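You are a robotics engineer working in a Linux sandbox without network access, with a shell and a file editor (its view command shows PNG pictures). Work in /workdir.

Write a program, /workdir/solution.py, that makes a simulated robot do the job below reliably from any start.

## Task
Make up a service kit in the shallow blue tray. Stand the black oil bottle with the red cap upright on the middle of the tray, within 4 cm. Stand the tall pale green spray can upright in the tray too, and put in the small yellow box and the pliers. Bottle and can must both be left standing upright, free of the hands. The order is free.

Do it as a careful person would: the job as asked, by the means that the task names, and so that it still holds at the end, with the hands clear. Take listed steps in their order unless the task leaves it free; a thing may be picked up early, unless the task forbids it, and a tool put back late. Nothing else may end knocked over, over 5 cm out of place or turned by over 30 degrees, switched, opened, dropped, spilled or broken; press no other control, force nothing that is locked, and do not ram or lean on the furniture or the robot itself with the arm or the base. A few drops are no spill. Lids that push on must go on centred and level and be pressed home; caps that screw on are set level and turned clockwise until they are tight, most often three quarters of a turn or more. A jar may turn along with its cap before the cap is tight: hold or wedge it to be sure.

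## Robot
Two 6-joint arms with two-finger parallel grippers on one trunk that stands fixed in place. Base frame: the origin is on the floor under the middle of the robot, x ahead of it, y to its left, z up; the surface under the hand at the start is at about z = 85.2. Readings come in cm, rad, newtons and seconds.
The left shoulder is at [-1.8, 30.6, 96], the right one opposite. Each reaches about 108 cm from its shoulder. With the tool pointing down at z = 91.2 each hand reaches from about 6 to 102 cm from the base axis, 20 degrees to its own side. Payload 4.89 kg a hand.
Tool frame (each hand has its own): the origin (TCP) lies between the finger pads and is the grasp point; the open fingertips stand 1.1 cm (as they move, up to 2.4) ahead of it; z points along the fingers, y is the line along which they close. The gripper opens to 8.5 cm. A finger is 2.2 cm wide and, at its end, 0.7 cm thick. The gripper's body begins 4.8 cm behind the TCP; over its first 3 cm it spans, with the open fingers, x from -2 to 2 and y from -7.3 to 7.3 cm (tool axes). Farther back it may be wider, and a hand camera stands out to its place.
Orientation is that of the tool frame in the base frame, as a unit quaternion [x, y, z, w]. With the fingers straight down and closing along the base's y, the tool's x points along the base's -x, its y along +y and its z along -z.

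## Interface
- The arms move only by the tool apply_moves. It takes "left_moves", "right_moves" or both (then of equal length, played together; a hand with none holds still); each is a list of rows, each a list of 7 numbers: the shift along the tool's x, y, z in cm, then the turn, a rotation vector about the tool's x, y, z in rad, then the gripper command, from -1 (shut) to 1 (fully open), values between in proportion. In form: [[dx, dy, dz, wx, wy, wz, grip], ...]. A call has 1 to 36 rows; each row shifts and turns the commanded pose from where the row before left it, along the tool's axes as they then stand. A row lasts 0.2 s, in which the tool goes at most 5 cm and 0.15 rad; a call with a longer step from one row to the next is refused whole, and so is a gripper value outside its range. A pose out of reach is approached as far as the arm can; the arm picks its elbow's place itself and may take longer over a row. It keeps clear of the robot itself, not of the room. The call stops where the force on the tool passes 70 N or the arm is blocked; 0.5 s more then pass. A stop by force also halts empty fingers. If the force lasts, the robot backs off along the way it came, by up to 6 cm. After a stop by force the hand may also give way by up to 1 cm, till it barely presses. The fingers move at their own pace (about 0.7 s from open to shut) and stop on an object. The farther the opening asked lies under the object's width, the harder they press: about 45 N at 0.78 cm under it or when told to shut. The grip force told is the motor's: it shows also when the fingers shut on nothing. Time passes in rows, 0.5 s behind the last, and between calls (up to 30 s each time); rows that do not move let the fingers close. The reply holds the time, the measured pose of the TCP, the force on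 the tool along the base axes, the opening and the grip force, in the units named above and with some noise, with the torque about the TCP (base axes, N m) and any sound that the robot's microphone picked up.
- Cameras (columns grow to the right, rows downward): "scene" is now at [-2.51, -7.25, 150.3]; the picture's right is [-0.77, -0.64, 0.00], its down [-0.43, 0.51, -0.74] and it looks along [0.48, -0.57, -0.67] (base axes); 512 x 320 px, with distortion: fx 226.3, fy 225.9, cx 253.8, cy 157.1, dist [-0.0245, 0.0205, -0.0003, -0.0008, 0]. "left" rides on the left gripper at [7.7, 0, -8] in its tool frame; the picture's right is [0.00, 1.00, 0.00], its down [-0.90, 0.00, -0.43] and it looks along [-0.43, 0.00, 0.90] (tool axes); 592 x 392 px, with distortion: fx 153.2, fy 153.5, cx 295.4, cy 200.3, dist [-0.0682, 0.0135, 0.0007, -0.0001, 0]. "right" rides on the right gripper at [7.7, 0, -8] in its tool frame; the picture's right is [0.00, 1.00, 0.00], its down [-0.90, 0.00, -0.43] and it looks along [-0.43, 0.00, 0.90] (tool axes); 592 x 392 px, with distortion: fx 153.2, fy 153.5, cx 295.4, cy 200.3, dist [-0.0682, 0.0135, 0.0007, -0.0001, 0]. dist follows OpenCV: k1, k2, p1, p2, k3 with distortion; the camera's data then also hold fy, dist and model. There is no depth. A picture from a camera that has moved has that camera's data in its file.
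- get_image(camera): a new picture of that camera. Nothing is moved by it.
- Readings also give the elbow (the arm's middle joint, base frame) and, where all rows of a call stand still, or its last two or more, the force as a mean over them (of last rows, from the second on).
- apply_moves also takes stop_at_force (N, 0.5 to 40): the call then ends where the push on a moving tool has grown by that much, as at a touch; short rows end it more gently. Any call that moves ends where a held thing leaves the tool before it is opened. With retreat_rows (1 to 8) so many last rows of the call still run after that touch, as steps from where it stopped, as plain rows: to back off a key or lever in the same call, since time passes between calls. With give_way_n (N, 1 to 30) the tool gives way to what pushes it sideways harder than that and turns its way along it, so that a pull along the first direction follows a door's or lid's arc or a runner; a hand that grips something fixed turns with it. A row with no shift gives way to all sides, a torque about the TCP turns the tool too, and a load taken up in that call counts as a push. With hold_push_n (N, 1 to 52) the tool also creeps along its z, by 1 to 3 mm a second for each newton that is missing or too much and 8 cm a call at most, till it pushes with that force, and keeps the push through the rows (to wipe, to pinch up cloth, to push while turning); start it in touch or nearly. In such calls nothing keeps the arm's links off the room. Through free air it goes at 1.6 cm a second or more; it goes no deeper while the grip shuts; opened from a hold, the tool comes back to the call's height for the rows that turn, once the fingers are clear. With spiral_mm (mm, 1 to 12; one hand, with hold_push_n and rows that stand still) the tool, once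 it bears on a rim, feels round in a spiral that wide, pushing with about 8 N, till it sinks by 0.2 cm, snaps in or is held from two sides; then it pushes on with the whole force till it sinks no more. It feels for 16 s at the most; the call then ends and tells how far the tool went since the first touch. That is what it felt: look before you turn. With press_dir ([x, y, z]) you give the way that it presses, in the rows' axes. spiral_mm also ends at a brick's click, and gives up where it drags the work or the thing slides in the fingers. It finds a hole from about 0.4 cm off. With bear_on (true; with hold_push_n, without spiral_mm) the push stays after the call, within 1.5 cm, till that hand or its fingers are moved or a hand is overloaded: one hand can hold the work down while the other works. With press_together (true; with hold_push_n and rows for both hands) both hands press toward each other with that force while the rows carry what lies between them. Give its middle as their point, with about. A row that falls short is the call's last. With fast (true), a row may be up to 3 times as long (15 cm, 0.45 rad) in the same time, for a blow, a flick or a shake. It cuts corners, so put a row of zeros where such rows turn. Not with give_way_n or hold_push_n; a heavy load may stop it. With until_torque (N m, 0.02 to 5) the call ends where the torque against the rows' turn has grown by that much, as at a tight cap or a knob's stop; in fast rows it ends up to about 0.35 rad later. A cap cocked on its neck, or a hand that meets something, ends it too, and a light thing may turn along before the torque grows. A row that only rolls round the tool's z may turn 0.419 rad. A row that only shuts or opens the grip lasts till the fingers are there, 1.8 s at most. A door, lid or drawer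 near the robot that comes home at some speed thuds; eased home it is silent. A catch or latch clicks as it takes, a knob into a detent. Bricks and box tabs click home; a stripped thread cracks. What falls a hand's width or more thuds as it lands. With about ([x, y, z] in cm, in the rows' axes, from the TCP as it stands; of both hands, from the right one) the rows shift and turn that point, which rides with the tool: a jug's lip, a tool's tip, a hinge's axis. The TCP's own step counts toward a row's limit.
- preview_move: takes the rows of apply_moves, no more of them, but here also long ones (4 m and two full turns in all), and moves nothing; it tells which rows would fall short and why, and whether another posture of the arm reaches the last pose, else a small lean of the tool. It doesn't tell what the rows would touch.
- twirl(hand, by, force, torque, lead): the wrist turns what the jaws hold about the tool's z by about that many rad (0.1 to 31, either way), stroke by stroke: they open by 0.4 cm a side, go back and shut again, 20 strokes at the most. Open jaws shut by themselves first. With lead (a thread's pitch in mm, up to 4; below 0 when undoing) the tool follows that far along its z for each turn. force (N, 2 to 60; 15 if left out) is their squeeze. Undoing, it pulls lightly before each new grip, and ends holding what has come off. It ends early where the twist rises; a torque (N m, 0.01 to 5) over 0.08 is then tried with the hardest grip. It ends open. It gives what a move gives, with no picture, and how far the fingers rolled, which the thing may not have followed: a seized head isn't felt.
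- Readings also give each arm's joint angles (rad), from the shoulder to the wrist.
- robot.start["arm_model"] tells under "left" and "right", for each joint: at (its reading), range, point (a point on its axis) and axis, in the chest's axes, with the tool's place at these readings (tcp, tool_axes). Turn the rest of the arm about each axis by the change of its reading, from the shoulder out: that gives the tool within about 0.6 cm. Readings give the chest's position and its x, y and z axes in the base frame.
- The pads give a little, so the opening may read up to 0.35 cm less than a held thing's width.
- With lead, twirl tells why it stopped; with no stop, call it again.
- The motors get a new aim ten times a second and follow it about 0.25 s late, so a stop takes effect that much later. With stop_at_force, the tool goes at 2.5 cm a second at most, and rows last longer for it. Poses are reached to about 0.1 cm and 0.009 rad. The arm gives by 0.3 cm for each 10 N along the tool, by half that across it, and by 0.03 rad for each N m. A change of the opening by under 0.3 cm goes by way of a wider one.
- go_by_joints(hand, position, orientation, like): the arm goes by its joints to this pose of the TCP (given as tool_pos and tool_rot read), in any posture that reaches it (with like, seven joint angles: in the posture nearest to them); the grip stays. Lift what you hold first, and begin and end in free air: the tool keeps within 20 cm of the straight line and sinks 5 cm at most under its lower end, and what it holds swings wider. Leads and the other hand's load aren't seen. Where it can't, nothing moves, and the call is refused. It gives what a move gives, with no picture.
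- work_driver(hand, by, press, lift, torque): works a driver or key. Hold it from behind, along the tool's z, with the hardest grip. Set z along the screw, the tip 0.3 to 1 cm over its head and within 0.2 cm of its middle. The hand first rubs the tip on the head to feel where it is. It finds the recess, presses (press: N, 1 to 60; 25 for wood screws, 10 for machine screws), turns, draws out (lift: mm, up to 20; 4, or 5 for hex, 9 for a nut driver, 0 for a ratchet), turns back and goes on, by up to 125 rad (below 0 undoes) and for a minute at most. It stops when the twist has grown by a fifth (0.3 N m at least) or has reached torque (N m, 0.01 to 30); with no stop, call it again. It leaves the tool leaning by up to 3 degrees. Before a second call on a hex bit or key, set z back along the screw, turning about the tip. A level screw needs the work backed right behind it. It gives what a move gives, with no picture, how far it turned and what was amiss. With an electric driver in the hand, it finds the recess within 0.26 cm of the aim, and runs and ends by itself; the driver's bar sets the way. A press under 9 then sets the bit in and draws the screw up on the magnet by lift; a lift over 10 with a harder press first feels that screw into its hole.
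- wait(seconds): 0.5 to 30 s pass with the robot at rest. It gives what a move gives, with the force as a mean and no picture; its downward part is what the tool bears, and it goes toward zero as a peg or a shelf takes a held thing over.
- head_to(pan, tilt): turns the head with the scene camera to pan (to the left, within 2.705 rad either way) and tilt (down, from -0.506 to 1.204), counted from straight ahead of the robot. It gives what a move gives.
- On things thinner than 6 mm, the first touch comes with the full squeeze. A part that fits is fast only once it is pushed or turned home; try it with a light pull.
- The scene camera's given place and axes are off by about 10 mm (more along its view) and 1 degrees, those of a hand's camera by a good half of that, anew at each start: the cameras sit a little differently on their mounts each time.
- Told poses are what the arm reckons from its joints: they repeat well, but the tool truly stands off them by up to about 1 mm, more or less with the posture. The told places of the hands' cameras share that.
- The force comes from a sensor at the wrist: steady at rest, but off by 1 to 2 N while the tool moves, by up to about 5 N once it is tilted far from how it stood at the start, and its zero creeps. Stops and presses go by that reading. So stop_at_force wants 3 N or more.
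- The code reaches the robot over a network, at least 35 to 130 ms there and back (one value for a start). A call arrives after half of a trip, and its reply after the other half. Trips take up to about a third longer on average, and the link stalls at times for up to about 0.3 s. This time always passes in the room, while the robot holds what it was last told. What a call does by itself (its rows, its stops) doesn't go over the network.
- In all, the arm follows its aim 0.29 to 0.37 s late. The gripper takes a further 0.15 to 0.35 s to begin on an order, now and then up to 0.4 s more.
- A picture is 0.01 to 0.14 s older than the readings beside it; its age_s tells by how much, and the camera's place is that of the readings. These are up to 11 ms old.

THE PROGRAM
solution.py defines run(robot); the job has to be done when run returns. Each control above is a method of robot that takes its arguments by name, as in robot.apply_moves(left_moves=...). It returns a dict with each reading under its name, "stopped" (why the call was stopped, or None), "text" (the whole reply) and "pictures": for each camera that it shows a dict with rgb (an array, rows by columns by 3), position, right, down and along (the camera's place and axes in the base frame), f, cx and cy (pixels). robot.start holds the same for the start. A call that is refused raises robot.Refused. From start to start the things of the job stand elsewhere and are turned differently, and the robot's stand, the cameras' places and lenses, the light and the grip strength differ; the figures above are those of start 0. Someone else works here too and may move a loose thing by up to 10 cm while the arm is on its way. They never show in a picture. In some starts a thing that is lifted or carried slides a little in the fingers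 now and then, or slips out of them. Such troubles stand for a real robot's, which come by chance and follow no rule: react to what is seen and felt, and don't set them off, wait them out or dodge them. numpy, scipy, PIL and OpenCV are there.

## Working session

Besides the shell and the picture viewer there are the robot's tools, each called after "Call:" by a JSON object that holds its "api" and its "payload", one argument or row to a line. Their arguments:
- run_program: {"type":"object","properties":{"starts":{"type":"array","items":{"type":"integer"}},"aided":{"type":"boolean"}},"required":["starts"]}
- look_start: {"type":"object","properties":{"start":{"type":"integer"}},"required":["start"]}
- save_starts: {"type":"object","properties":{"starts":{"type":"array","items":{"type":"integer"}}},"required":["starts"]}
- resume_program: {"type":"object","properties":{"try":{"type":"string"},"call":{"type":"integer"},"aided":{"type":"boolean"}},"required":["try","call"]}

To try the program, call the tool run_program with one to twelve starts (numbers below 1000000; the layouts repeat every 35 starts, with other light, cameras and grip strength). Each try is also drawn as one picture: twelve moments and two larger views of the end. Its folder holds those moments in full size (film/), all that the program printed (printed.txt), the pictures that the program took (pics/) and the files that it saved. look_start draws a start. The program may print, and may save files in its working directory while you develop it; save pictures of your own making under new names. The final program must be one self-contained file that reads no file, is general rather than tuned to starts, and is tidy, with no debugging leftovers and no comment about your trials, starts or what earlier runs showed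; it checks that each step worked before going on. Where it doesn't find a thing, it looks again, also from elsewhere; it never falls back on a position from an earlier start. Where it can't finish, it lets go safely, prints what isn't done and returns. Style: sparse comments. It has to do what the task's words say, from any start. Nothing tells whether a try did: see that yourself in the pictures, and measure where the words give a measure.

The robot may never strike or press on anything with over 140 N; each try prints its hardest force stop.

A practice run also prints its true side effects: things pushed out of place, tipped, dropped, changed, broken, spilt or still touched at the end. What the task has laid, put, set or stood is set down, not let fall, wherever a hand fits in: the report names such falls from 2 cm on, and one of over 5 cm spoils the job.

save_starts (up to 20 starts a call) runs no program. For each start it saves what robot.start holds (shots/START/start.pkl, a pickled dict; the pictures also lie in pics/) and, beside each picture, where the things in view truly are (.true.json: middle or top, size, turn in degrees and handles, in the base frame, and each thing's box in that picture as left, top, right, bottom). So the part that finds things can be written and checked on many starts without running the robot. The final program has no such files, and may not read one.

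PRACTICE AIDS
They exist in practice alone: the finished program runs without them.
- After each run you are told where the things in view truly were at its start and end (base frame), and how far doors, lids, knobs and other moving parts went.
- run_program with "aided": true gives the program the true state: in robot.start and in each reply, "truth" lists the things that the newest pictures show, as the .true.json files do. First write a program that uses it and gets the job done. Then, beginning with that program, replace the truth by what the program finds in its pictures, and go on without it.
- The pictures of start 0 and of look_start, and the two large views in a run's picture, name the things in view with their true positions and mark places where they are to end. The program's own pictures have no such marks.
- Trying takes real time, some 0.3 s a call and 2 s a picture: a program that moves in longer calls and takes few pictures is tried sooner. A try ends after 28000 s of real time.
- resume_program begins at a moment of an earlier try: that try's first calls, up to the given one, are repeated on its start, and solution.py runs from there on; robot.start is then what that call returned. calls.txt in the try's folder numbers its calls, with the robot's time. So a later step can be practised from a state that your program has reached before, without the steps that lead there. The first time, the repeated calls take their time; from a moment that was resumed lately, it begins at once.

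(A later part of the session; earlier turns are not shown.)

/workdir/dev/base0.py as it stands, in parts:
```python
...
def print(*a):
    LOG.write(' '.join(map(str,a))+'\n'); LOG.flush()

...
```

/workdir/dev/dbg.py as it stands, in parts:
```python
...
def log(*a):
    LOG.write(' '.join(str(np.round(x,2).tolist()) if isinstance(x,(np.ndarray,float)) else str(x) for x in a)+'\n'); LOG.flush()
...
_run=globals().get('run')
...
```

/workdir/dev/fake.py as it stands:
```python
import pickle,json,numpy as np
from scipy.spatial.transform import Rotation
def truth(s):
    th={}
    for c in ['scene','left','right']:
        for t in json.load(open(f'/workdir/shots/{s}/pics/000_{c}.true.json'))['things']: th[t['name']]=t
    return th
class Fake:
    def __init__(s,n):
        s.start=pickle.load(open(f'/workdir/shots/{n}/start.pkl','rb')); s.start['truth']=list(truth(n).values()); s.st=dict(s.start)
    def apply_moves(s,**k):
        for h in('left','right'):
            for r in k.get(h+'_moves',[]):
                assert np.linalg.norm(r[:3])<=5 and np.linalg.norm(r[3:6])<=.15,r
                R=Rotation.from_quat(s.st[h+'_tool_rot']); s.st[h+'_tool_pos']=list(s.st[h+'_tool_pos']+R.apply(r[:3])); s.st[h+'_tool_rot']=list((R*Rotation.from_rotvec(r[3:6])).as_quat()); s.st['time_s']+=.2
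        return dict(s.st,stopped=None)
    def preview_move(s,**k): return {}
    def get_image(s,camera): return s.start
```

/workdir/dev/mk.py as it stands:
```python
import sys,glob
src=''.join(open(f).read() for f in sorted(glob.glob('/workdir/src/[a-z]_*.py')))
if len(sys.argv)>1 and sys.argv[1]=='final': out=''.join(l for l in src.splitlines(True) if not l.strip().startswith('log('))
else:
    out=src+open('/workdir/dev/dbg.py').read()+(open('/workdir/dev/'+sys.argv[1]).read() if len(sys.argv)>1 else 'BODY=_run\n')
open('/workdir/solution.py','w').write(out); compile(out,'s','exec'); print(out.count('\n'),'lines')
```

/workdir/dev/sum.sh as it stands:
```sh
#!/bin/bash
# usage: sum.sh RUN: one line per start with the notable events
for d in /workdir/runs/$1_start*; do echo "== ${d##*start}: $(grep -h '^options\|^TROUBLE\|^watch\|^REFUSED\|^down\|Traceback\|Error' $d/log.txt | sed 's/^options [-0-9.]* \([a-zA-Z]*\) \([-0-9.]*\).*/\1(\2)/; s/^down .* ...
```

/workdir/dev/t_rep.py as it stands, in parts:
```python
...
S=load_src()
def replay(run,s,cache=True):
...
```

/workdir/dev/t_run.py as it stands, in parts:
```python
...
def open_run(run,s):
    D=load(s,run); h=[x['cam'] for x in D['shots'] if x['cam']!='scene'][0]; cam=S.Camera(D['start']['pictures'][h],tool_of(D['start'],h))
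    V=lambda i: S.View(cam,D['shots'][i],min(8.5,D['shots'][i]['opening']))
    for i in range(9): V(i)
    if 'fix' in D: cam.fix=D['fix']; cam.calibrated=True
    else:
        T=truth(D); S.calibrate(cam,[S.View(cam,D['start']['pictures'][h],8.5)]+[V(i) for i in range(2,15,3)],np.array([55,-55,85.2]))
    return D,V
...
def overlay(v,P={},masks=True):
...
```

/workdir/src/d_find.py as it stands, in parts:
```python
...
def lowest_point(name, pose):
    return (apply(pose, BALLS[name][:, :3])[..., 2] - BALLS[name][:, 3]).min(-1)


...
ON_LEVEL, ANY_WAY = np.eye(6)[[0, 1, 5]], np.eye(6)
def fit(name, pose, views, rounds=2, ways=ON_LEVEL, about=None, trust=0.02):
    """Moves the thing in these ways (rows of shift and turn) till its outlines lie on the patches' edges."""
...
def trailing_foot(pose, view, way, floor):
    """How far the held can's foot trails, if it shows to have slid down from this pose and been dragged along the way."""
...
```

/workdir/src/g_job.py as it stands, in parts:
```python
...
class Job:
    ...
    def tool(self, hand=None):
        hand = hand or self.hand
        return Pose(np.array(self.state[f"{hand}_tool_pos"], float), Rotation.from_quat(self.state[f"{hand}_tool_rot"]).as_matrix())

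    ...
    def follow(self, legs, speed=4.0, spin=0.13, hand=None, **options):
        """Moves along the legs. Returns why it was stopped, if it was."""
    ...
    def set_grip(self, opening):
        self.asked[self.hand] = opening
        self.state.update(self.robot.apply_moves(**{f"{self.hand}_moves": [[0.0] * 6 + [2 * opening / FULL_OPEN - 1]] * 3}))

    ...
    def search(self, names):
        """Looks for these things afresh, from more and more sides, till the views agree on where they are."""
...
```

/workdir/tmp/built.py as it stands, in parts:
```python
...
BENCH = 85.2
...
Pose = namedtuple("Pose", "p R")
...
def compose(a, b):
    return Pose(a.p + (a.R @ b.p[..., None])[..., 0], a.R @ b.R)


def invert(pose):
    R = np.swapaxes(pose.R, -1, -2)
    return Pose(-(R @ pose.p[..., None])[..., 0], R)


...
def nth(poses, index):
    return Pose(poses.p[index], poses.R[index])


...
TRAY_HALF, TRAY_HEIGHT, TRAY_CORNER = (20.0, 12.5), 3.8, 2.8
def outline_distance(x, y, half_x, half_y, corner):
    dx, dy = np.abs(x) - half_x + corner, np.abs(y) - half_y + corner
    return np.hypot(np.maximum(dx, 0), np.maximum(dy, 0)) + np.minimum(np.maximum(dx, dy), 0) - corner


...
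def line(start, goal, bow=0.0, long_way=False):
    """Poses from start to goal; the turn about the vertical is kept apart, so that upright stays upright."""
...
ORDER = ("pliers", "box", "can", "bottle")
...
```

```bash
cd /workdir/runs; ls 036_start203/pics 036_start203/film; ls 037_start203/pics | head -8; tail -3 036_start203/calls.txt; sed -n '166,172p' 037_start203/calls.txt 038_start203/calls.txt;  python -c "
import cv2,numpy as np,glob
fs=[sorted(glob.glob(f'{r}_start203/pics/*_right.png')) for r in ('036','037','038')]
print([f[:3] for f in fs])
L=[cv2.imread(f) for f in (fs[0][0],fs[0][-1],fs[1][0],fs[2][0])]
cv2.imwrite('/workdir/v/m.png',np.vstack([np.hstack(L[i:i+2]) for i in (0,2)]))"
```

```text
036_start203/film:
00_0s.png
01_17s.png
02_30s.png
03_52s.png
04_94s.png
05_113s.png
06_130s.png
07_162s.png
08_195s.png
09_235s.png
10_268s.png
11_309s.png

036_start203/pics:
199_right.json
199_right.png
200_right.json
200_right.png
201_right.json
201_right.png
204_right.json
204_right.png
206_right.json
206_right.png
167 304.1 s get_image
168 307.4 s apply_moves
169 308.6 s get_image
166 304.0 s apply_moves
167 304.1 s get_image
168 306.8 s apply_moves
169 308.1 s get_image
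170 308.4 s get_image
171 308.9 s preview_move
172 309.9 s apply_moves
[['036_start203/pics/199_right.png'], ['037_start203/pics/200_right.png', '037_start203/pics/201_right.png', '037_start203/pics/204_right.png'], ['038_start203/pics/200_right.png', '038_start203/pics/201_right.png', '038_start203/pics/202_right.png']]
```

View /workdir/v/m.png

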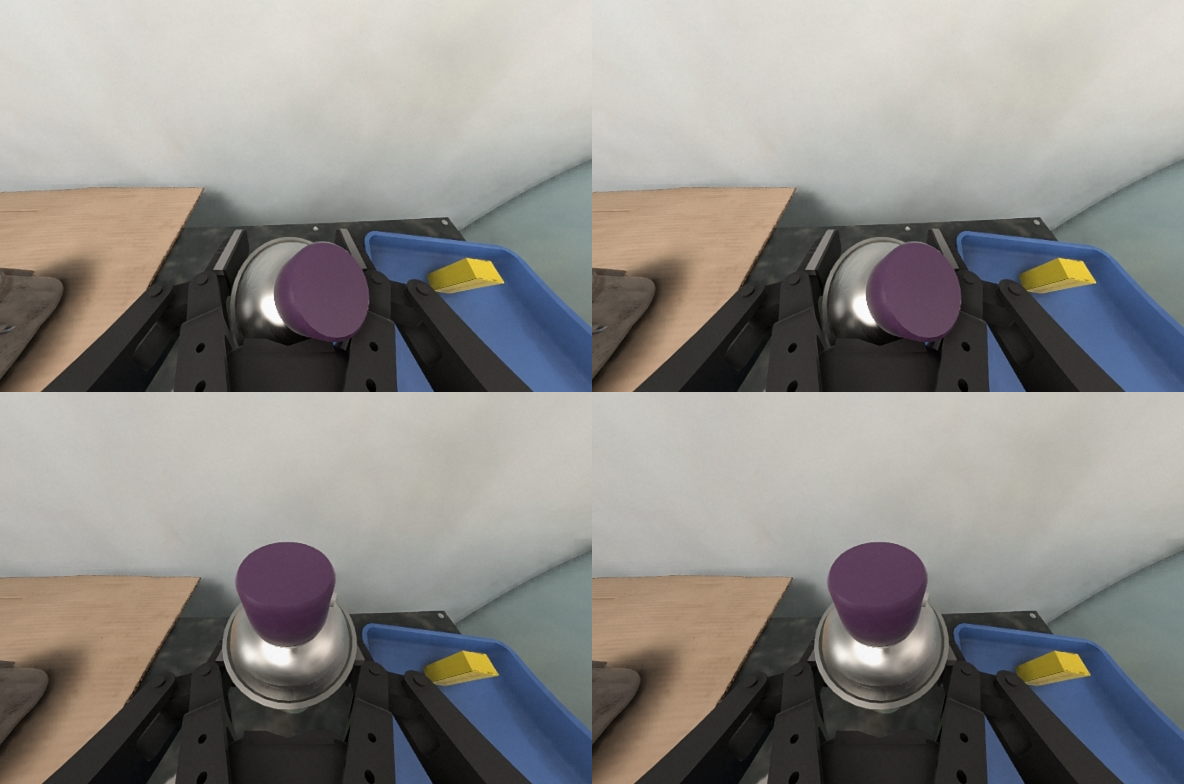

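```bash
cd /workdir/dev; cat > e8.py <<'E'
from t_rep import *
j,V=replay('033',203)
pose=S.fit('can',j.room.things['can'],[V(186)],rounds=3,ways=S.ON_LEVEL[:2],trust=1.0)
v=V(192,6.4); app=S.compose(S.invert(v.tool),S.fit('can',pose,[v],ways=S.ANY_WAY[:3],trust=0.3))
S.log=print
for n in (196,198):
    v=V(n,6.4); print(v.tool.p,S.trailing_foot(S.compose(v.tool,app),v,V(198).tool.p-V(196).tool.p,85.2))
E
python e8.py
cat > x_drag.py <<'E'
_carry=Job.carry
def _c(self,legs,**o):
    name,ih=self.held; P=legs[0]
    if name=='can' and self.todo and o.get('speed')==2.5:
        low=lowest_point('can',compose(P,ih))-BENCH; far=np.linalg.norm(P.p[-1,:2]-P.p[:,:2],axis=1); k=np.flatnonzero(far>self.drag)
        tray=self.room.things['tray']; x,y,_=((P.p[-1]-tray.p)@tray.R).T
        if len(k) and low[k[-1]]<3.5 and outline_distance(x,y,*TRAY_HALF,TRAY_CORNER)>1:
            k=k[-1]; self.todo=False
            if k: self.follow([nth(P,slice(k+1))],**o)
            log('INJECT',far[k],low[k]); self.set_grip(7.2); self.follow([nth(P,slice(k,None))],**o); self.set_grip(0.0)
            return _carry(self,[line(self.tool(),self.tool())],**o)
    return _carry(self,legs,**o)
Job.carry=_c
def BODY(robot):
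    global ORDER
    rng=np.random.default_rng(int(robot.start['pictures']['right']['rgb'].sum())%9973)
    Job.todo=True; Job.drag=rng.uniform(2.5,7); ORDER=('can',)
    _run(robot)
E
python mk.py x_drag.py; python - <<'E'
import fake,numpy as np
for s in range(35):
    T=fake.truth(s)
    if 'parts cleaner can' in T: c=T['parts cleaner can']['centre']; t=T['blue parts tray']['centre']; print(s,np.round(np.subtract(c,t)[:2]).tolist(),end='; ')
E
```

```text
trail [ 0.6249254 -0.         0.         0.       ] 0.9698825293676581
[ 69.47520128 -82.69865154 103.72314948] None
trail [0.81275746 5.19945281 0.1422286  0.        ] 0.0
[ 54.39167003 -83.11125449 104.17273834] [5.19945281 0.1422286  0.        ]
1829 lines
0 [24.0, -15.0]; 1 [32.0, -28.0]; 2 [39.0, -15.0]; 3 [40.0, -23.0]; 4 [24.0, -22.0]; 5 [27.0, -7.0]; 6 [38.0, -17.0]; 7 [35.0, -20.0]; 8 [25.0, -15.0]; 9 [21.0, -5.0]; 10 [27.0, -13.0]; 11 [26.0, -28.0]; 12 [20.0, -16.0]; 13 [40.0, -14.0]; 14 [26.0, -15.0]; 15 [18.0, 41.0]; 16 [23.0, -4.0]; 17 [30.0, -13.0]; 18 [20.0, -21.0]; 19 [34.0, -14.0]; 20 [19.0, -14.0]; 21 [40.0, 0.0]; 22 [39.0, -16.0]; 23 [29.0, -27.0]; 24 [16.0, 29.0]; 25 [29.0, -15.0]; 26 [19.0, -11.0]; 27 [35.0, -21.0]; 28 [36.0, -12.0]; 29 [37.0, -22.0]; 30 [26.0, -5.0]; 31 [28.0, 0.0]; 32 [19.0, -20.0]; 33 [37.0, -10.0]; 34 [28.0, -17.0]; 
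```

Call:
{"api": "run_program", "payload": {
  "starts": [13,17,19,27,28,33,29,6],
  "aided": true
}}

```text
start 13: the program ran to its end; ended at 168 s after 127 calls; force stops 0; side effects: blue tray was pushed out of place; picture: runs/039_start13/film.png
truly, at the start (base frame, cm): motor oil bottle middle [42.1, -26.7, 96.3], turned 176.0 degrees; blue tray top [34.0, -53.3, 85.6], turned 92.0 degrees; parts cleaner can middle [73.7, -67.3, 95.7], turned -173.0 degrees; yellow spark plug box middle [31.1, -29.5, 89.4], turned 149.0 degrees; blue parts tray middle [34.0, -53.3, 87.1], turned 92.0 degrees; blue pliers middle [73.0, -55.0, 85.7], turned -180.0 degrees; lid middle [42.1, -26.7, 106.7], turned 176.0 degrees; oily rag middle [59.1, -51.2, 89.5], turned 130.0 degrees; spray button middle [73.7, -67.3, 107.6], slid to -0.0 (shut 0.0, open 0.3); sliding vice jaw middle [63.0, -24.3, 96.0], slid to 0.8 (shut 0.0, open 8.0); pliers handle middle [71.4, -56.7, 85.7], turned to -0.0 degrees (shut 0.0, open 32.0); vice handle middle [61.6, -15.0, 86.3], turned to 576.0 degrees (shut 0.0, open 5760.0)
truly, at the end (base frame, cm): motor oil bottle middle [42.1, -26.7, 96.3], turned 176.0 degrees; blue tray top [27.5, -51.6, 85.6], turned 79.0 degrees; parts cleaner can middle [34.0, -40.7, 96.1], turned 129.0 degrees; yellow spark plug box middle [31.1, -29.5, 89.4], turned 149.0 degrees; blue parts tray middle [27.5, -51.6, 87.1], turned 79.0 degrees; blue pliers middle [73.0, -55.0, 85.7], turned -180.0 degrees; spray button middle [34.0, -40.7, 108.0], slid to -0.0 (shut 0.0, open 0.3); lid middle [42.1, -26.7, 106.7], turned 176.0 degrees
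truly, parts that move: spray button slides from 0 (shut) to 3 (open) mm: -0 at the start, -0 to -0 on the way, -0 at the end; sliding vice jaw slides from 0 (shut) to 80 (open) mm: 8 at the start, 8 to 8 on the way, 8 at the end; pliers handle turns from 0 (shut) to 32 (open) degrees: -0 at the start, -0 to -0 on the way, -0 at the end; vice handle turns from 0 (shut) to 5760 (open) degrees: 576 at the start, 576 to 576 on the way, 576 at the end
The kit is complete.

start 17: the program ran to its end; ended at 150 s after 106 calls; force stops 0; side effects: none; picture: runs/039_start17/film.png
truly, at the start (base frame, cm): motor oil bottle middle [50.2, -26.5, 96.3], turned -54.0 degrees; blue tray top [31.4, -55.2, 85.6], turned -90.0 degrees; parts cleaner can middle [61.4, -68.3, 95.7], turned -48.0 degrees; yellow spark plug box middle [36.9, -23.2, 89.4], turned -2.0 degrees; blue parts tray middle [31.4, -55.2, 87.1], turned -90.0 degrees; blue pliers middle [73.0, -55.0, 85.7], turned -180.0 degrees; lid middle [50.2, -26.5, 106.7], turned -54.0 degrees; sliding vice jaw middle [63.0, -24.3, 96.0], slid to 0.8 (shut 0.0, open 8.0); vice handle middle [61.6, -15.0, 86.3], turned to 576.0 degrees (shut 0.0, open 5760.0); oily rag middle [59.1, -51.2, 89.5], turned 130.0 degrees
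truly, at the end (base frame, cm): motor oil bottle middle [50.2, -26.5, 96.3], turned -54.0 degrees; blue tray top [31.4, -55.2, 85.6], turned -90.0 degrees; parts cleaner can middle [33.7, -43.3, 96.1], turned -87.0 degrees; yellow spark plug box middle [36.9, -23.2, 89.4], turned -2.0 degrees; blue parts tray middle [31.4, -55.2, 87.1], turned -90.0 degrees; blue pliers middle [73.0, -55.0, 85.7], turned -180.0 degrees; lid middle [50.2, -26.5, 106.7], turned -54.0 degrees; sliding vice jaw middle [63.0, -24.3, 96.0], slid to 0.8 (shut 0.0, open 8.0); spray button middle [33.7, -43.3, 108.0], slid to -0.0 (shut 0.0, open 0.3)
truly, parts that move: sliding vice jaw slides from 0 (shut) to 80 (open) mm: 8 at the start, 8 to 8 on the way, 8 at the end; vice handle turns from 0 (shut) to 5760 (open) degrees: 576 at the start, 576 to 576 on the way, 576 at the end; spray button slides from 0 (shut) to 3 (open) mm: -0 at the start, -0 to -0 on the way, -0 at the end; pliers handle turns from 0 (shut) to 32 (open) degrees: -0 at the start, -0 to -0 on the way, -0 at the end
Trying again: the can slid down in the fingers.
The kit is complete.

start 19: the program ran to its end; ended at 156 s after 112 calls; force stops 0; side effects: none; picture: runs/039_start19/film.png
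truly, at the start (base frame, cm): motor oil bottle middle [48.6, -33.3, 96.3], turned -145.0 degrees; blue tray top [32.7, -62.6, 85.6], turned -92.0 degrees; parts cleaner can middle [66.6, -76.3, 95.7], turned 18.0 degrees; yellow spark plug box middle [31.0, -28.6, 89.4], turned -94.0 degrees; blue parts tray middle [32.7, -62.6, 87.1], turned -92.0 degrees; blue pliers middle [73.0, -60.0, 85.7], turned -180.0 degrees; spray button middle [66.6, -76.3, 107.6], slid to -0.0 (shut 0.0, open 0.3); oily rag middle [59.1, -56.2, 89.5], turned 130.0 degrees; lid middle [48.6, -33.3, 106.7], turned -145.0 degrees; pliers handle middle [71.4, -61.7, 85.7], turned to -0.0 degrees (shut 0.0, open 32.0); sliding vice jaw middle [63.0, -29.3, 96.0], slid to 0.8 (shut 0.0, open 8.0); vice handle middle [61.6, -20.0, 86.3], turned to 576.0 degrees (shut 0.0, open 5760.0)
truly, at the end (base frame, cm): motor oil bottle middle [48.6, -33.3, 96.3], turned -145.0 degrees; blue tray top [32.7, -62.6, 85.6], turned -92.0 degrees; parts cleaner can middle [37.4, -75.3, 96.1], turned -38.0 degrees; yellow spark plug box middle [31.0, -28.6, 89.4], turned -94.0 degrees; blue parts tray middle [32.7, -62.6, 87.1], turned -92.0 degrees; blue pliers middle [73.0, -60.0, 85.7], turned -180.0 degrees; spray button middle [37.4, -75.3, 108.0], slid to -0.0 (shut 0.0, open 0.3)
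truly, parts that move: spray button slides from 0 (shut) to 3 (open) mm: -0 at the start, -0 to -0 on the way, -0 at the end; pliers handle turns from 0 (shut) to 32 (open) degrees: -0 at the start, -0 to -0 on the way, -0 at the end; sliding vice jaw slides from 0 (shut) to 80 (open) mm: 8 at the start, 8 to 8 on the way, 8 at the end; vice handle turns from 0 (shut) to 5760 (open) degrees: 576 at the start, 576 to 576 on the way, 576 at the end
Trying again: the can slipped out.
The kit is complete.

start 27: the program ran to its end; ended at 148 s after 104 calls; force stops 0; side effects: none; picture: runs/039_start27/film.png
truly, at the start (base frame, cm): motor oil bottle middle [50.0, -31.0, 96.3], turned 90.0 degrees; blue tray top [34.0, -53.3, 85.6], turned 92.0 degrees; parts cleaner can middle [68.7, -73.9, 95.7], turned -102.0 degrees; yellow spark plug box middle [40.0, -27.8, 89.4], turned -91.0 degrees; blue parts tray middle [34.0, -53.3, 87.1], turned 92.0 degrees; blue pliers middle [73.0, -55.0, 85.7], turned -180.0 degrees; lid middle [50.0, -31.0, 106.7], turned 90.0 degrees; oily rag middle [59.1, -51.2, 89.5], turned 130.0 degrees; sliding vice jaw middle [63.0, -24.3, 96.0], slid to 0.8 (shut 0.0, open 8.0); vice handle middle [61.6, -15.0, 86.3], turned to 576.0 degrees (shut 0.0, open 5760.0)
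truly, at the end (base frame, cm): motor oil bottle middle [50.0, -31.0, 96.3], turned 90.0 degrees; blue tray top [34.0, -53.3, 85.6], turned 92.0 degrees; parts cleaner can middle [28.0, -41.3, 96.1], turned -166.0 degrees; yellow spark plug box middle [40.0, -27.8, 89.4], turned -91.0 degrees; blue parts tray middle [34.0, -53.3, 87.1], turned 92.0 degrees; blue pliers middle [73.0, -55.0, 85.7], turned -180.0 degrees; lid middle [50.0, -31.0, 106.7], turned 90.0 degrees; spray button middle [28.0, -41.3, 108.0], slid to -0.0 (shut 0.0, open 0.3); sliding vice jaw middle [63.0, -24.3, 96.0], slid to 0.8 (shut 0.0, open 8.0)
truly, parts that move: sliding vice jaw slides from 0 (shut) to 80 (open) mm: 8 at the start, 8 to 8 on the way, 8 at the end; vice handle turns from 0 (shut) to 5760 (open) degrees: 576 at the start, 576 to 576 on the way, 576 at the end; spray button slides from 0 (shut) to 3 (open) mm: -0 at the start, -0 to -0 on the way, -0 at the end; pliers handle turns from 0 (shut) to 32 (open) degrees: -0 at the start, -0 to -0 on the way, -0 at the end
Trying again: the can slipped out.
The kit is complete.

start 28: the program ran to its end; ended at 193 s after 153 calls; force stops 4, the hardest at 107 N; side effects: none; picture: runs/039_start28/film.png
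truly, at the start (base frame, cm): motor oil bottle middle [44.7, -37.3, 96.3], turned 53.0 degrees; blue tray top [33.1, -70.3, 85.6], turned 79.0 degrees; parts cleaner can middle [69.6, -82.5, 95.7], turned 26.0 degrees; yellow spark plug box middle [22.0, -33.2, 89.4], turned 54.0 degrees; blue parts tray middle [33.1, -70.3, 87.1], turned 79.0 degrees; blue pliers middle [74.0, -63.6, 85.7], turned -8.0 degrees; lid middle [44.7, -37.3, 106.7], turned 53.0 degrees; sliding vice jaw middle [63.0, -29.3, 96.0], slid to 0.8 (shut 0.0, open 8.0); oily rag middle [59.1, -56.2, 89.5], turned 130.0 degrees; vice handle middle [61.6, -20.0, 86.3], turned to 576.0 degrees (shut 0.0, open 5760.0)
truly, at the end (base frame, cm): motor oil bottle middle [44.7, -37.3, 96.3], turned 53.0 degrees; blue tray top [28.6, -68.8, 85.6], turned 89.0 degrees; parts cleaner can middle [33.6, -55.4, 96.1], turned -11.0 degrees; yellow spark plug box middle [22.0, -33.2, 89.4], turned 54.0 degrees; blue parts tray middle [28.6, -68.8, 87.1], turned 89.0 degrees; blue pliers middle [74.0, -63.6, 85.7], turned -8.0 degrees; lid middle [44.7, -37.3, 106.7], turned 53.0 degrees; spray button middle [33.6, -55.4, 108.0], slid to -0.0 (shut 0.0, open 0.3)
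truly, parts that move: sliding vice jaw slides from 0 (shut) to 80 (open) mm: 8 at the start, 8 to 8 on the way, 8 at the end; vice handle turns from 0 (shut) to 5760 (open) degrees: 576 at the start, 576 to 576 on the way, 576 at the end; spray button slides from 0 (shut) to 3 (open) mm: -0 at the start, -0 to -0 on the way, -0 at the end; pliers handle turns from 0 (shut) to 32 (open) degrees: -0 at the start, -0 to -0 on the way, -0 at the end
Trying again: the can slipped out.
The kit is complete.

start 33: the program ran to its end; ended at 99 s after 73 calls; force stops 0; side effects: none; picture: runs/039_start33/film.png
truly, at the start (base frame, cm): motor oil bottle middle [50.0, -31.0, 96.3], turned 90.0 degrees; blue tray top [33.5, -68.0, 85.6], turned -81.0 degrees; parts cleaner can middle [70.3, -77.5, 95.7], turned 46.0 degrees; yellow spark plug box middle [22.8, -28.7, 89.4], turned 145.0 degrees; blue parts tray middle [33.5, -68.0, 87.1], turned -81.0 degrees; blue pliers middle [73.0, -55.0, 85.7], turned -180.0 degrees; lid middle [50.0, -31.0, 106.7], turned 90.0 degrees; sliding vice jaw middle [63.0, -24.3, 96.0], slid to 0.8 (shut 0.0, open 8.0); vice handle middle [61.6, -15.0, 86.3], turned to 576.0 degrees (shut 0.0, open 5760.0); oily rag middle [59.1, -51.2, 89.5], turned 130.0 degrees
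truly, at the end (base frame, cm): motor oil bottle middle [50.0, -31.0, 96.3], turned 90.0 degrees; blue tray top [33.5, -68.0, 85.6], turned -81.0 degrees; parts cleaner can middle [36.5, -53.7, 96.1], turned 30.0 degrees; yellow spark plug box middle [22.8, -28.7, 89.4], turned 145.0 degrees; blue parts tray middle [33.5, -68.0, 87.1], turned -81.0 degrees; blue pliers middle [73.0, -55.0, 85.7], turned -180.0 degrees; lid middle [50.0, -31.0, 106.7], turned 90.0 degrees; spray button middle [36.5, -53.7, 108.0], slid to -0.0 (shut 0.0, open 0.3); sliding vice jaw middle [63.0, -24.3, 96.0], slid to 0.8 (shut 0.0, open 8.0); oily rag middle [59.1, -51.2, 89.5], turned 130.0 degrees; pliers handle middle [71.4, -56.7, 85.7], turned to -0.0 degrees (shut 0.0, open 32.0)
truly, parts that move: sliding vice jaw slides from 0 (shut) to 80 (open) mm: 8 at the start, 8 to 8 on the way, 8 at the end; vice handle turns from 0 (shut) to 5760 (open) degrees: 576 at the start, 576 to 576 on the way, 576 at the end; spray button slides from 0 (shut) to 3 (open) mm: -0 at the start, -0 to -0 on the way, -0 at the end; pliers handle turns from 0 (shut) to 32 (open) degrees: -0 at the start, -0 to -0 on the way, -0 at the end
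The kit is complete.

start 29: the program ran to its end; ended at 176 s after 136 calls; force stops 0; side effects: blue tray was pushed out of place; picture: runs/039_start29/film.png
truly, at the start (base frame, cm): motor oil bottle middle [50.0, -41.0, 96.3], turned 90.0 degrees; blue tray top [34.0, -63.3, 85.6], turned 92.0 degrees; parts cleaner can middle [70.9, -85.0, 95.7], turned 85.0 degrees; yellow spark plug box middle [31.9, -37.7, 89.4], turned -9.0 degrees; blue parts tray middle [34.0, -63.3, 87.1], turned 92.0 degrees; blue pliers middle [73.9, -71.7, 85.7], turned 165.0 degrees; lid middle [50.0, -41.0, 106.7], turned 90.0 degrees; vice handle middle [61.6, -25.0, 86.3], turned to 576.0 degrees (shut 0.0, open 5760.0); sliding vice jaw middle [63.0, -34.3, 96.0], slid to 0.8 (shut 0.0, open 8.0); oily rag middle [59.1, -61.2, 89.5], turned 130.0 degrees
truly, at the end (base frame, cm): motor oil bottle middle [50.0, -41.0, 96.3], turned 90.0 degrees; blue tray top [25.5, -61.0, 85.6], turned 74.0 degrees; parts cleaner can middle [26.1, -48.5, 96.1], turned 41.0 degrees; yellow spark plug box middle [31.9, -37.7, 89.4], turned -9.0 degrees; blue parts tray middle [25.5, -61.0, 87.1], turned 74.0 degrees; blue pliers middle [73.9, -71.7, 85.7], turned 165.0 degrees; spray button middle [26.1, -48.5, 108.0], slid to -0.0 (shut 0.0, open 0.3); lid middle [50.0, -41.0, 106.7], turned 90.0 degrees
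truly, parts that move: vice handle turns from 0 (shut) to 5760 (open) degrees: 576 at the start, 576 to 576 on the way, 576 at the end; sliding vice jaw slides from 0 (shut) to 80 (open) mm: 8 at the start, 8 to 8 on the way, 8 at the end; spray button slides from 0 (shut) to 3 (open) mm: -0 at the start, -0 to -0 on the way, -0 at the end; pliers handle turns from 0 (shut) to 32 (open) degrees: -0 at the start, -0 to -0 on the way, -0 at the end
The kit is complete.

start 6: the program ran to its end; ended at 104 s after 76 calls; force stops 0; side effects: none; picture: runs/039_start6/film.png
truly, at the start (base frame, cm): motor oil bottle middle [47.4, -29.3, 96.3], turned -155.0 degrees; blue tray top [30.0, -57.3, 85.6], turned 98.0 degrees; parts cleaner can middle [67.7, -74.3, 95.7], turned 1.0 degrees; yellow spark plug box middle [41.5, -20.2, 89.4], turned 128.0 degrees; blue parts tray middle [30.0, -57.3, 87.1], turned 98.0 degrees; blue pliers middle [67.7, -62.8, 85.7], turned -117.0 degrees; lid middle [47.4, -29.3, 106.7], turned -155.0 degrees; sliding vice jaw middle [63.0, -19.3, 96.0], slid to 0.8 (shut 0.0, open 8.0); oily rag middle [59.1, -46.2, 89.5], turned 130.0 degrees; vice handle middle [61.6, -10.0, 86.3], turned to 576.0 degrees (shut 0.0, open 5760.0); torn carton flap middle [89.7, -25.0, 90.9], turned 90.0 degrees
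truly, at the end (base frame, cm): motor oil bottle middle [47.4, -29.3, 96.3], turned -155.0 degrees; blue tray top [30.0, -57.3, 85.6], turned 98.0 degrees; parts cleaner can middle [33.0, -45.8, 96.1], turned 21.0 degrees; yellow spark plug box middle [41.5, -20.2, 89.4], turned 128.0 degrees; blue parts tray middle [30.0, -57.3, 87.1], turned 98.0 degrees; blue pliers middle [67.8, -62.7, 85.7], turned -122.0 degrees; lid middle [47.4, -29.3, 106.7], turned -155.0 degrees; sliding vice jaw middle [63.0, -19.3, 96.0], slid to 0.8 (shut 0.0, open 8.0); spray button middle [33.0, -45.8, 108.0], slid to -0.0 (shut 0.0, open 0.3)
truly, parts that move: sliding vice jaw slides from 0 (shut) to 80 (open) mm: 8 at the start, 8 to 8 on the way, 8 at the end; vice handle turns from 0 (shut) to 5760 (open) degrees: 576 at the start, 576 to 576 on the way, 576 at the end; spray button slides from 0 (shut) to 3 (open) mm: -0 at the start, -0 to -0 on the way, -0 at the end; pliers handle turns from 0 (shut) to 32 (open) degrees: -0 at the start, -0 to -0 on the way, -0 at the end
The kit is complete.
```

```bash
cd /workdir; dev/sum.sh 039; for d in runs/039_*; do echo $d; grep -A9 INJECT $d/log.txt | grep -v apply | cut -c1-200; done
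```

```text
== 13: can(1.1) d1.0 d0.99 w:tray:0.16>0.89 w:can:0.23>0.66 can(-0.07) d-0.02 
== 17: can(0.57) [the can slid down in the fingers] can(1.1) d-0.02 
== 19: can(1.1) [the can slipped out] can(1.1) w:can:0.39>0.52 d0.04 
== 27: can(1.07) [the can slipped out] can(1.1) w:box:0.36>0.6 d0.02 
== 28: REFUSED row 35 (row 35: the arm would meet the robot's body; short by 2.3 cm and 0.0 rad;  None() None() None() can(-0.99) d3.92 [the can slipped out] can(0.53) d0.42 
== 29: can(1.1) d2.68 d1.16 d1.16 w:can:0.37>0.62 can(1.1) d-0.39 
== 33: can(-0.45) d0.03 
== 6: can(1.1) d0.05 w:can:0.0>0.48 
runs/039_start13
INJECT 3.81 2.2
#60 pic 22 right SLID can [1.7, -0.7, -1.9] tilt 12; SLID button [-0.8, -0.7, -2.1] tilt None
slide can 0 0.25 0.78 0.78
#62 pic 23 right tray [27.7, -51.7, 85.6] 80.0; tray [27.7, -51.7, 87.1] 80.0; SLID can [0.8, -1.0, -2.4] tilt 5; SLID button [-0.3, -0.7, -2.4] tilt None
slide can 0 1.25 0.71 0.57
#63 pic 24 right SLID can [0.8, -1.0, -2.4] tilt 5; SLID button [-0.3, -0.7, -2.4] tilt None
runs/039_start17
INJECT 7.81 2.2
#62 pic 23 right SLID can [2.4, -2.0, -4.9] tilt 25; SLID button [-1.0, 1.2, -6.1] tilt None
slide can 0 4.0 0.33 0.14
trail [0.7, 5.36, -4.89, 0.0] 0.1
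runs/039_start19
INJECT 5.93 2.2
TROUBLE the can slipped out
things {'tray': [32.83, -62.8, 85.2, 1.55, 0.0], 'bottle': [48.8, -33.46, 85.2, -2.57, 0.0], 'box': [31.1, -28.78, 85.2, 1.57, 0.0], 'can': [50.95, -75.56, 85.2, 0.0, 0.0], 'pliers': [73.8, -63.62, 85
#64 pic 22 right can [57.3, -76.0, 95.7] 9.0; button [57.3, -76.0, 107.6] 
runs/039_start27
INJECT 5.77 2.39
TROUBLE the can slipped out
things {'tray': [33.93, -53.23, 85.2, 1.61, 0.0], 'bottle': [50.11, -30.85, 85.2, 1.57, 0.0], 'box': [40.06, -27.66, 85.2, 1.44, 0.0], 'can': [57.95, -63.25, 85.2, 0.0, 0.0], 'pliers': [73.93, -58.48,
#64 pic 22 right can [61.8, -66.9, 95.7] -117.0; button [61.8, -66.9, 107.6] 
runs/039_start28
INJECT 5.98 2.2
#81 pic 29 right SLID can [2.0, -1.4, -4.8] tilt 19; SLID button [-0.7, 1.2, -5.3] tilt None
slide can 0 0.25 0.33 0.33
trail [0.38, 4.37, -3.68, 0.0] 0.29
#83 pic 30 right tray [28.7, -68.8, 85.6] 88.0; tray [28.7, -68.8, 87.1] 88.0; SLID can [2.3, -1.3, -4.7] tilt 19; SLID button [-0.7, 1.3, -5.3] tilt None
slide can 0 0.25 0.36 0.36
runs/039_start29
INJECT 5.85 2.2
#60 pic 22 right SLID can [2.0, -0.7, -1.8] tilt 18
slide can 0 0.25 0.3 0.3
trail [0.42, 6.01, -1.83, 0.0] 0.26
#62 pic 23 right tray [27.3, -61.3, 85.6] 78.0; tray [27.3, -61.3, 87.1] 78.0; SLID can [0.3, -0.8, -4.4] tilt 6; SLID button [1.3, -0.2, -2.0] tilt None
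slide can 0 0.25 0.4 0.4
runs/039_start33
runs/039_start6
```

```bash
cd /workdir; for s in 13 28 29; do echo == $s; grep -B9 -A8 INJECT runs/039_start$s/log.txt | cut -c1-170; done; grep -n 'stopped\|N;' runs/039_start28/log.txt | cut -c1-260; cd dev; cat > e11.py <<'E'
from t_run import *
rows=[]
for s,ids in ((13,(21,22)),(28,(28,29)),(29,(21,22))):
    D,V=open_run('039',s); r=[]
    for i in ids:
        v=V(i); r.append(overlay(v,{'can':S.compose(v.tool,S.Pose(*D['shots'][i]['held'][1]))},False))
    rows.append(np.hstack(r))
cv2.imwrite('/workdir/v/m.png',np.vstack(rows))
E
python e11.py
```

```text
== 13
#51 t=81.5 apply r 5 {'stop_at_force': 25} p [73.75, -67.42, 102.95] o 6.36 F [1.3, -0.4, -6.3] q1 -0.32  
#52 pic 20 right 
slide can 0 0.0 0.98 0.98
carry 1.1 [39.54, -65.1, 102.42] 4.8
heights [0.9, 2.2, 2.2, 2.2, 2.2, 2.2, 2.2, 2.2, 2.2, 2.2, 2.2, 2.2, 2.7, 4.2, 5.2, 5.2, 5.2, 5.2, 5.2, 5.2, 4.2, 4.2, 2.9]
#54 t=82.9 apply r 1  p [73.71, -67.44, 104.27] o 6.36 F [-0.2, 0.1, -7.1] q1 -0.32  
#55 pic 21 right 
slide can 0 0.0 0.98 0.98
#56 t=85.5 apply r 8  p [60.43, -66.5, 104.19] o 6.36 F [1.2, 0.8, -6.5] q1 -0.36  
INJECT 3.81 2.2
#57 t=87.1 apply r 3  p [60.44, -66.5, 104.19] o 7.2 F [0.78, 0.72, -2.95] q1 -0.36  
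#58 t=88.7 apply r 4  p [56.62, -66.28, 104.29] o 7.2 F [1.2, 0.0, -2.4] q1 -0.39  
#59 t=90.6 apply r 3  p [56.62, -66.25, 104.32] o 6.88 F [1.17, 0.02, -0.46] q1 -0.39  
#60 pic 22 right SLID can [1.7, -0.7, -1.9] tilt 12; SLID button [-0.8, -0.7, -2.1] tilt None
slide can 0 0.25 0.78 0.78
#61 t=93.6 apply r 10  p [39.55, -65.11, 106.14] o 6.57 F [2.3, 0.4, -6.3] q1 -0.52  
#62 pic 23 right tray [27.7, -51.7, 85.6] 80.0; tray [27.7, -51.7, 87.1] 80.0; SLID can [0.8, -1.0, -2.4] tilt 5; SLID button [-0.3, -0.7, -2.4] tilt None
slide can 0 1.25 0.71 0.57
== 28
carry 0.79 [40.82, -57.85, 101.11] 4.8
heights [0.9, 2.1, 3.2, 3.2, 3.7, 3.7, 3.7, 3.7, 3.7, 3.7, 3.7, 3.7, 2.2, 2.2, 3.7, 5.2, 5.2, 5.2, 5.2, 5.2, 5.2, 5.2, 5.2, 5.2, 4.1, 2.9]
#73 t=110.5 apply r 1  p [69.76, -82.26, 103.96] o 6.39 F [2.0, 0.8, -5.3] q1 -0.45  
#74 pic 27 right 
slide can 0 0.25 0.77 0.77
#75 t=112.8 apply r 7  p [60.58, -74.61, 104.39] o 6.39 F [1.8, 1.2, -5.3] q1 -0.42  
#76 pic 28 right 
slide can 0 0.25 0.68 0.68
#77 t=114.9 apply r 6  p [54.55, -69.34, 102.89] o 6.36 F [1.7, 0.6, -5.5] q1 -0.39  
INJECT 5.98 2.2
#78 t=116.4 apply r 3  p [54.55, -69.34, 102.89] o 7.21 F [1.63, 0.93, -1.87] q1 -0.39  
#79 t=118.2 apply r 5  p [49.96, -65.48, 105.91] o 7.21 F [2.2, 0.3, -1.3] q1 -0.37  
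#80 t=120.5 apply r 3  p [50.01, -65.5, 105.92] o 5.75 F [2.24, 0.4, -0.75] q1 -0.37  
#81 pic 29 right SLID can [2.0, -1.4, -4.8] tilt 19; SLID button [-0.7, 1.2, -5.3] tilt None
slide can 0 0.25 0.33 0.33
trail [0.38, 4.37, -3.68, 0.0] 0.29
#82 t=123.3 apply r 7  p [40.84, -57.88, 105.92] o 5.71 F [2.9, -0.5, 0.5] q1 -0.32  
#83 pic 30 right tray [28.7, -68.8, 85.6] 88.0; tray [28.7, -68.8, 87.1] 88.0; SLID can [2.3, -1.3, -4.7] tilt 19; SLID button [-0.7, 1.3, -5.3] tilt None
== 29
#51 t=80.8 apply r 5 {'stop_at_force': 25} p [71.24, -84.92, 101.67] o 6.44 F [-3.0, 5.1, -2.9] q1 -0.55  
#52 pic 20 right 
slide can 0 0.25 0.8 0.8
carry 1.1 [39.52, -75.28, 101.15] 4.8
heights [0.9, 2.2, 2.2, 2.2, 2.2, 2.2, 2.2, 2.2, 2.2, 2.2, 2.2, 3.7, 5.2, 5.2, 5.2, 5.2, 5.2, 5.2, 5.2, 4.2, 4.2, 2.9]
#54 t=82.1 apply r 1  p [71.21, -84.92, 102.94] o 6.44 F [-2.5, 4.9, -2.2] q1 -0.55  
#55 pic 21 right 
slide can 0 0.25 0.82 0.82
#56 t=84.2 apply r 6  p [61.93, -82.15, 102.98] o 6.44 F [-1.9, 4.7, -2.0] q1 -0.58  
INJECT 5.85 2.2
#57 t=86.2 apply r 3  p [61.95, -82.14, 102.98] o 7.28 F [-2.63, 4.95, 1.32] q1 -0.58  
#58 t=88.9 apply r 5  p [56.29, -80.3, 102.97] o 7.36 F [-1.0, 4.8, 2.5] q1 -0.61  
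#59 t=90.4 apply r 3  p [56.34, -80.29, 103.05] o 7.31 F [-0.61, 4.98, 3.9] q1 -0.6  
#60 pic 22 right SLID can [2.0, -0.7, -1.8] tilt 18
slide can 0 0.25 0.3 0.3
trail [0.42, 6.01, -1.83, 0.0] 0.26
#61 t=93.9 apply r 10  p [39.51, -75.37, 105.45] o 6.41 F [-0.3, 3.7, 9.5] q1 -0.73  
#62 pic 23 right tray [27.3, -61.3, 85.6] 78.0; tray [27.3, -61.3, 87.1] 78.0; SLID can [0.3, -0.8, -4.4] tilt 6; SLID button [1.3, -0.2, -2.0] tilt None
124:#84 t=124.7 apply r 1  p [40.76, -57.55, 105.39] o 5.95 F [0.6, 1.2, 3.1] q1 -0.31 stopped in row 1 (right hand): the force on the tool passed its limit at 70 N (the readings are from after the stop); the commanded pose is now the measured one ['stops so f
142:#94 t=127.7 apply r 1  p [40.78, -57.61, 105.09] o 6.15 F [0.2, 1.2, 1.8] q1 -0.32 stopped in row 1 (right hand): the force on the tool passed its limit at 107 N (the readings are from after the stop); the commanded pose is now the measured one ['stops so 
160:#104 t=131.0 apply r 1  p [40.6, -57.44, 104.99] o 6.19 F [-0.6, 2.7, 6.6] q1 -0.32 stopped in row 1 (right hand): the force on the tool passed its limit at 100 N (the readings are from after the stop); the commanded pose is now the measured one ['stops so
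174:#112 t=134.1 apply r 27 {'stop_at_force': 4} p [40.68, -57.6, 105.03] o 6.15 F [-0.7, 3.2, 10.8] q1 -0.32 stopped in row 1 (right hand): the force on the tool passed its limit at 77 N (the readings are from after the stop); the commanded pose is now the me
177:#114 t=137.6 apply r 34 {'stop_at_force': 4} p [40.72, -57.74, 106.19] o 5.44 F [1.5, 0.8, 0.5] q1 -0.32 stopped in row 4 (right hand): the force on the tool changed by as much as was asked; the commanded pose now lies on the row's line, as far along as th
218:#144 t=177.0 apply r 27 {'stop_at_force': 4} p [33.91, -55.17, 101.55] o 6.49 F [1.0, 1.0, -4.9] q1 -0.34 stopped in row 12 (right hand): the force on the tool changed by as much as was asked; the commanded pose now lies on the row's line, as far along as 
```

View /workdir/v/m.png

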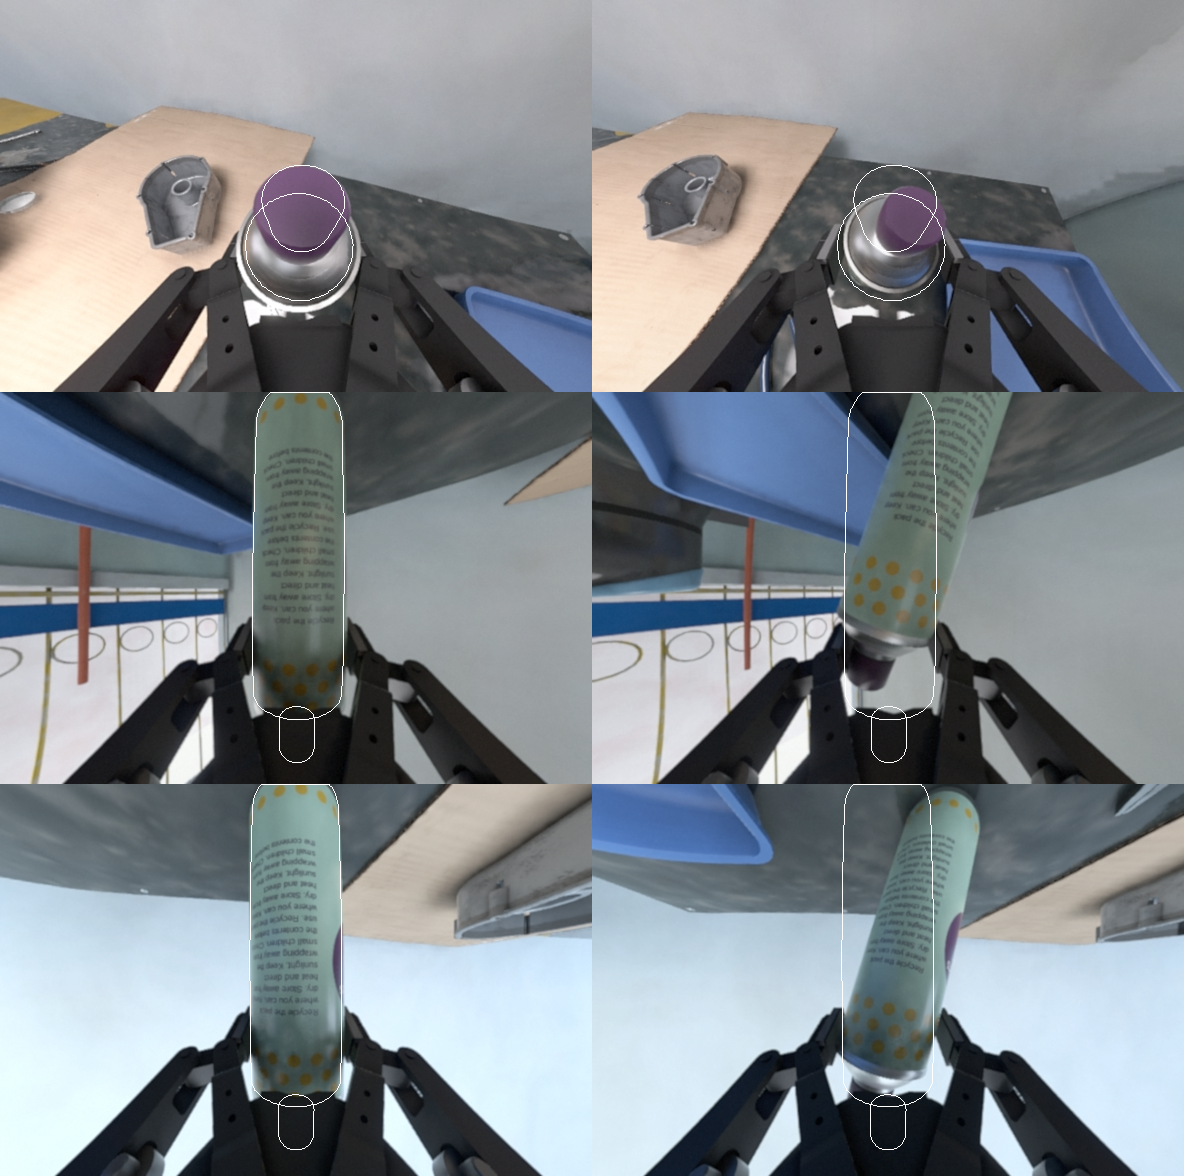

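```bash
cd /workdir; cat > dev/e12.py <<'E'
import re,glob,numpy as np,collections
out=collections.defaultdict(list)
for f in sorted(glob.glob('/workdir/runs/02[1-48]_*/log.txt')+glob.glob('/workdir/runs/031_*/log.txt')):
    name=None; hist=[]
    for l in open(f):
        m=re.search(r' o ([\d.]+) F \[(.*?)\]',l)
        if m:
            F=eval(m[2]); hist.append(F[2])
            if name and ' 3  p' in l and float(m[1])>width+0.9: name=None
            if name and 'stop_at_force\': 25' in l: w=tare-F[2]; out[name+' weight'].append((w,f))
            elif name and 'stop_at_force' not in l and w is not None: out[name].append((tare-F[2],f[14:27],l[:4],round(w,1),float(m[1])-width))
        if l.startswith('grip '): name=l.split()[1]; width=float(l.split()[2]); tare=hist[-2]; w=None
        if l.startswith(('TROUBLE','things')): name=None
for k,v in out.items():
    a=np.array([x[0] for x in v]); print(k,len(a),np.round(np.percentile(a,[0,1,5,50,95,100]),1), [(round(x[0],1),)+x[1:4] for x in sorted(v)[:8]] if k in('can','bottle') else '')
print('opening change can',np.percentile([x[4] for x in out['can']],[0,1,50,99,100]))
E
python dev/e12.py
```

```text
pliers weight 19 [2.  2.  2.1 2.5 3.3 3.4] 
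pliers 107 [0.6 0.6 1.3 2.3 3.1 3.9] 
box weight 18 [0.4 0.4 0.6 1.2 1.6 1.8] 
box 75 [-0.8 -0.7 -0.2  0.9  1.6  1.8] 
can weight 19 [1.8 2.3 4.2 4.9 5.5 5.7] 
can 80 [3.4 3.7 3.9 4.8 5.7 6.3] [(3.4, '028_start159/', '#121', 4.6), (3.8, '028_start140/', '#120', 4.6), (3.8, '028_start146/', '#100', 4.7), (3.8, '028_start165/', '#127', 1.8), (3.9, '028_start140/', '#124', 4.6), (3.9, '031_start182/', '#87 ', 4.5), (4.0, '031_start180/', '#132', 4.9), (4.1, '028_start140/', '#122', 4.6)]
bottle weight 27 [0.  1.2 5.  6.6 7.2 7.4] 
bottle 70 [-2.2  2.7  5.3  6.4  7.   7.3] [(-2.2, '031_start180/', '#151', 6.1), (4.9, '031_start177/', '#164', 6.3), (5.1, '031_start177/', '#162', 6.3), (5.3, '031_start175/', '#184', 6.3), (5.4, '031_start177/', '#160', 6.3), (5.8, '028_start140/', '#146', 6.9), (5.8, '028_start140/', '#148', 6.9), (5.9, '028_start156/', '#239', 6.0)]
opening change can [-0.04   -0.0242  0.      0.      0.    ]
```

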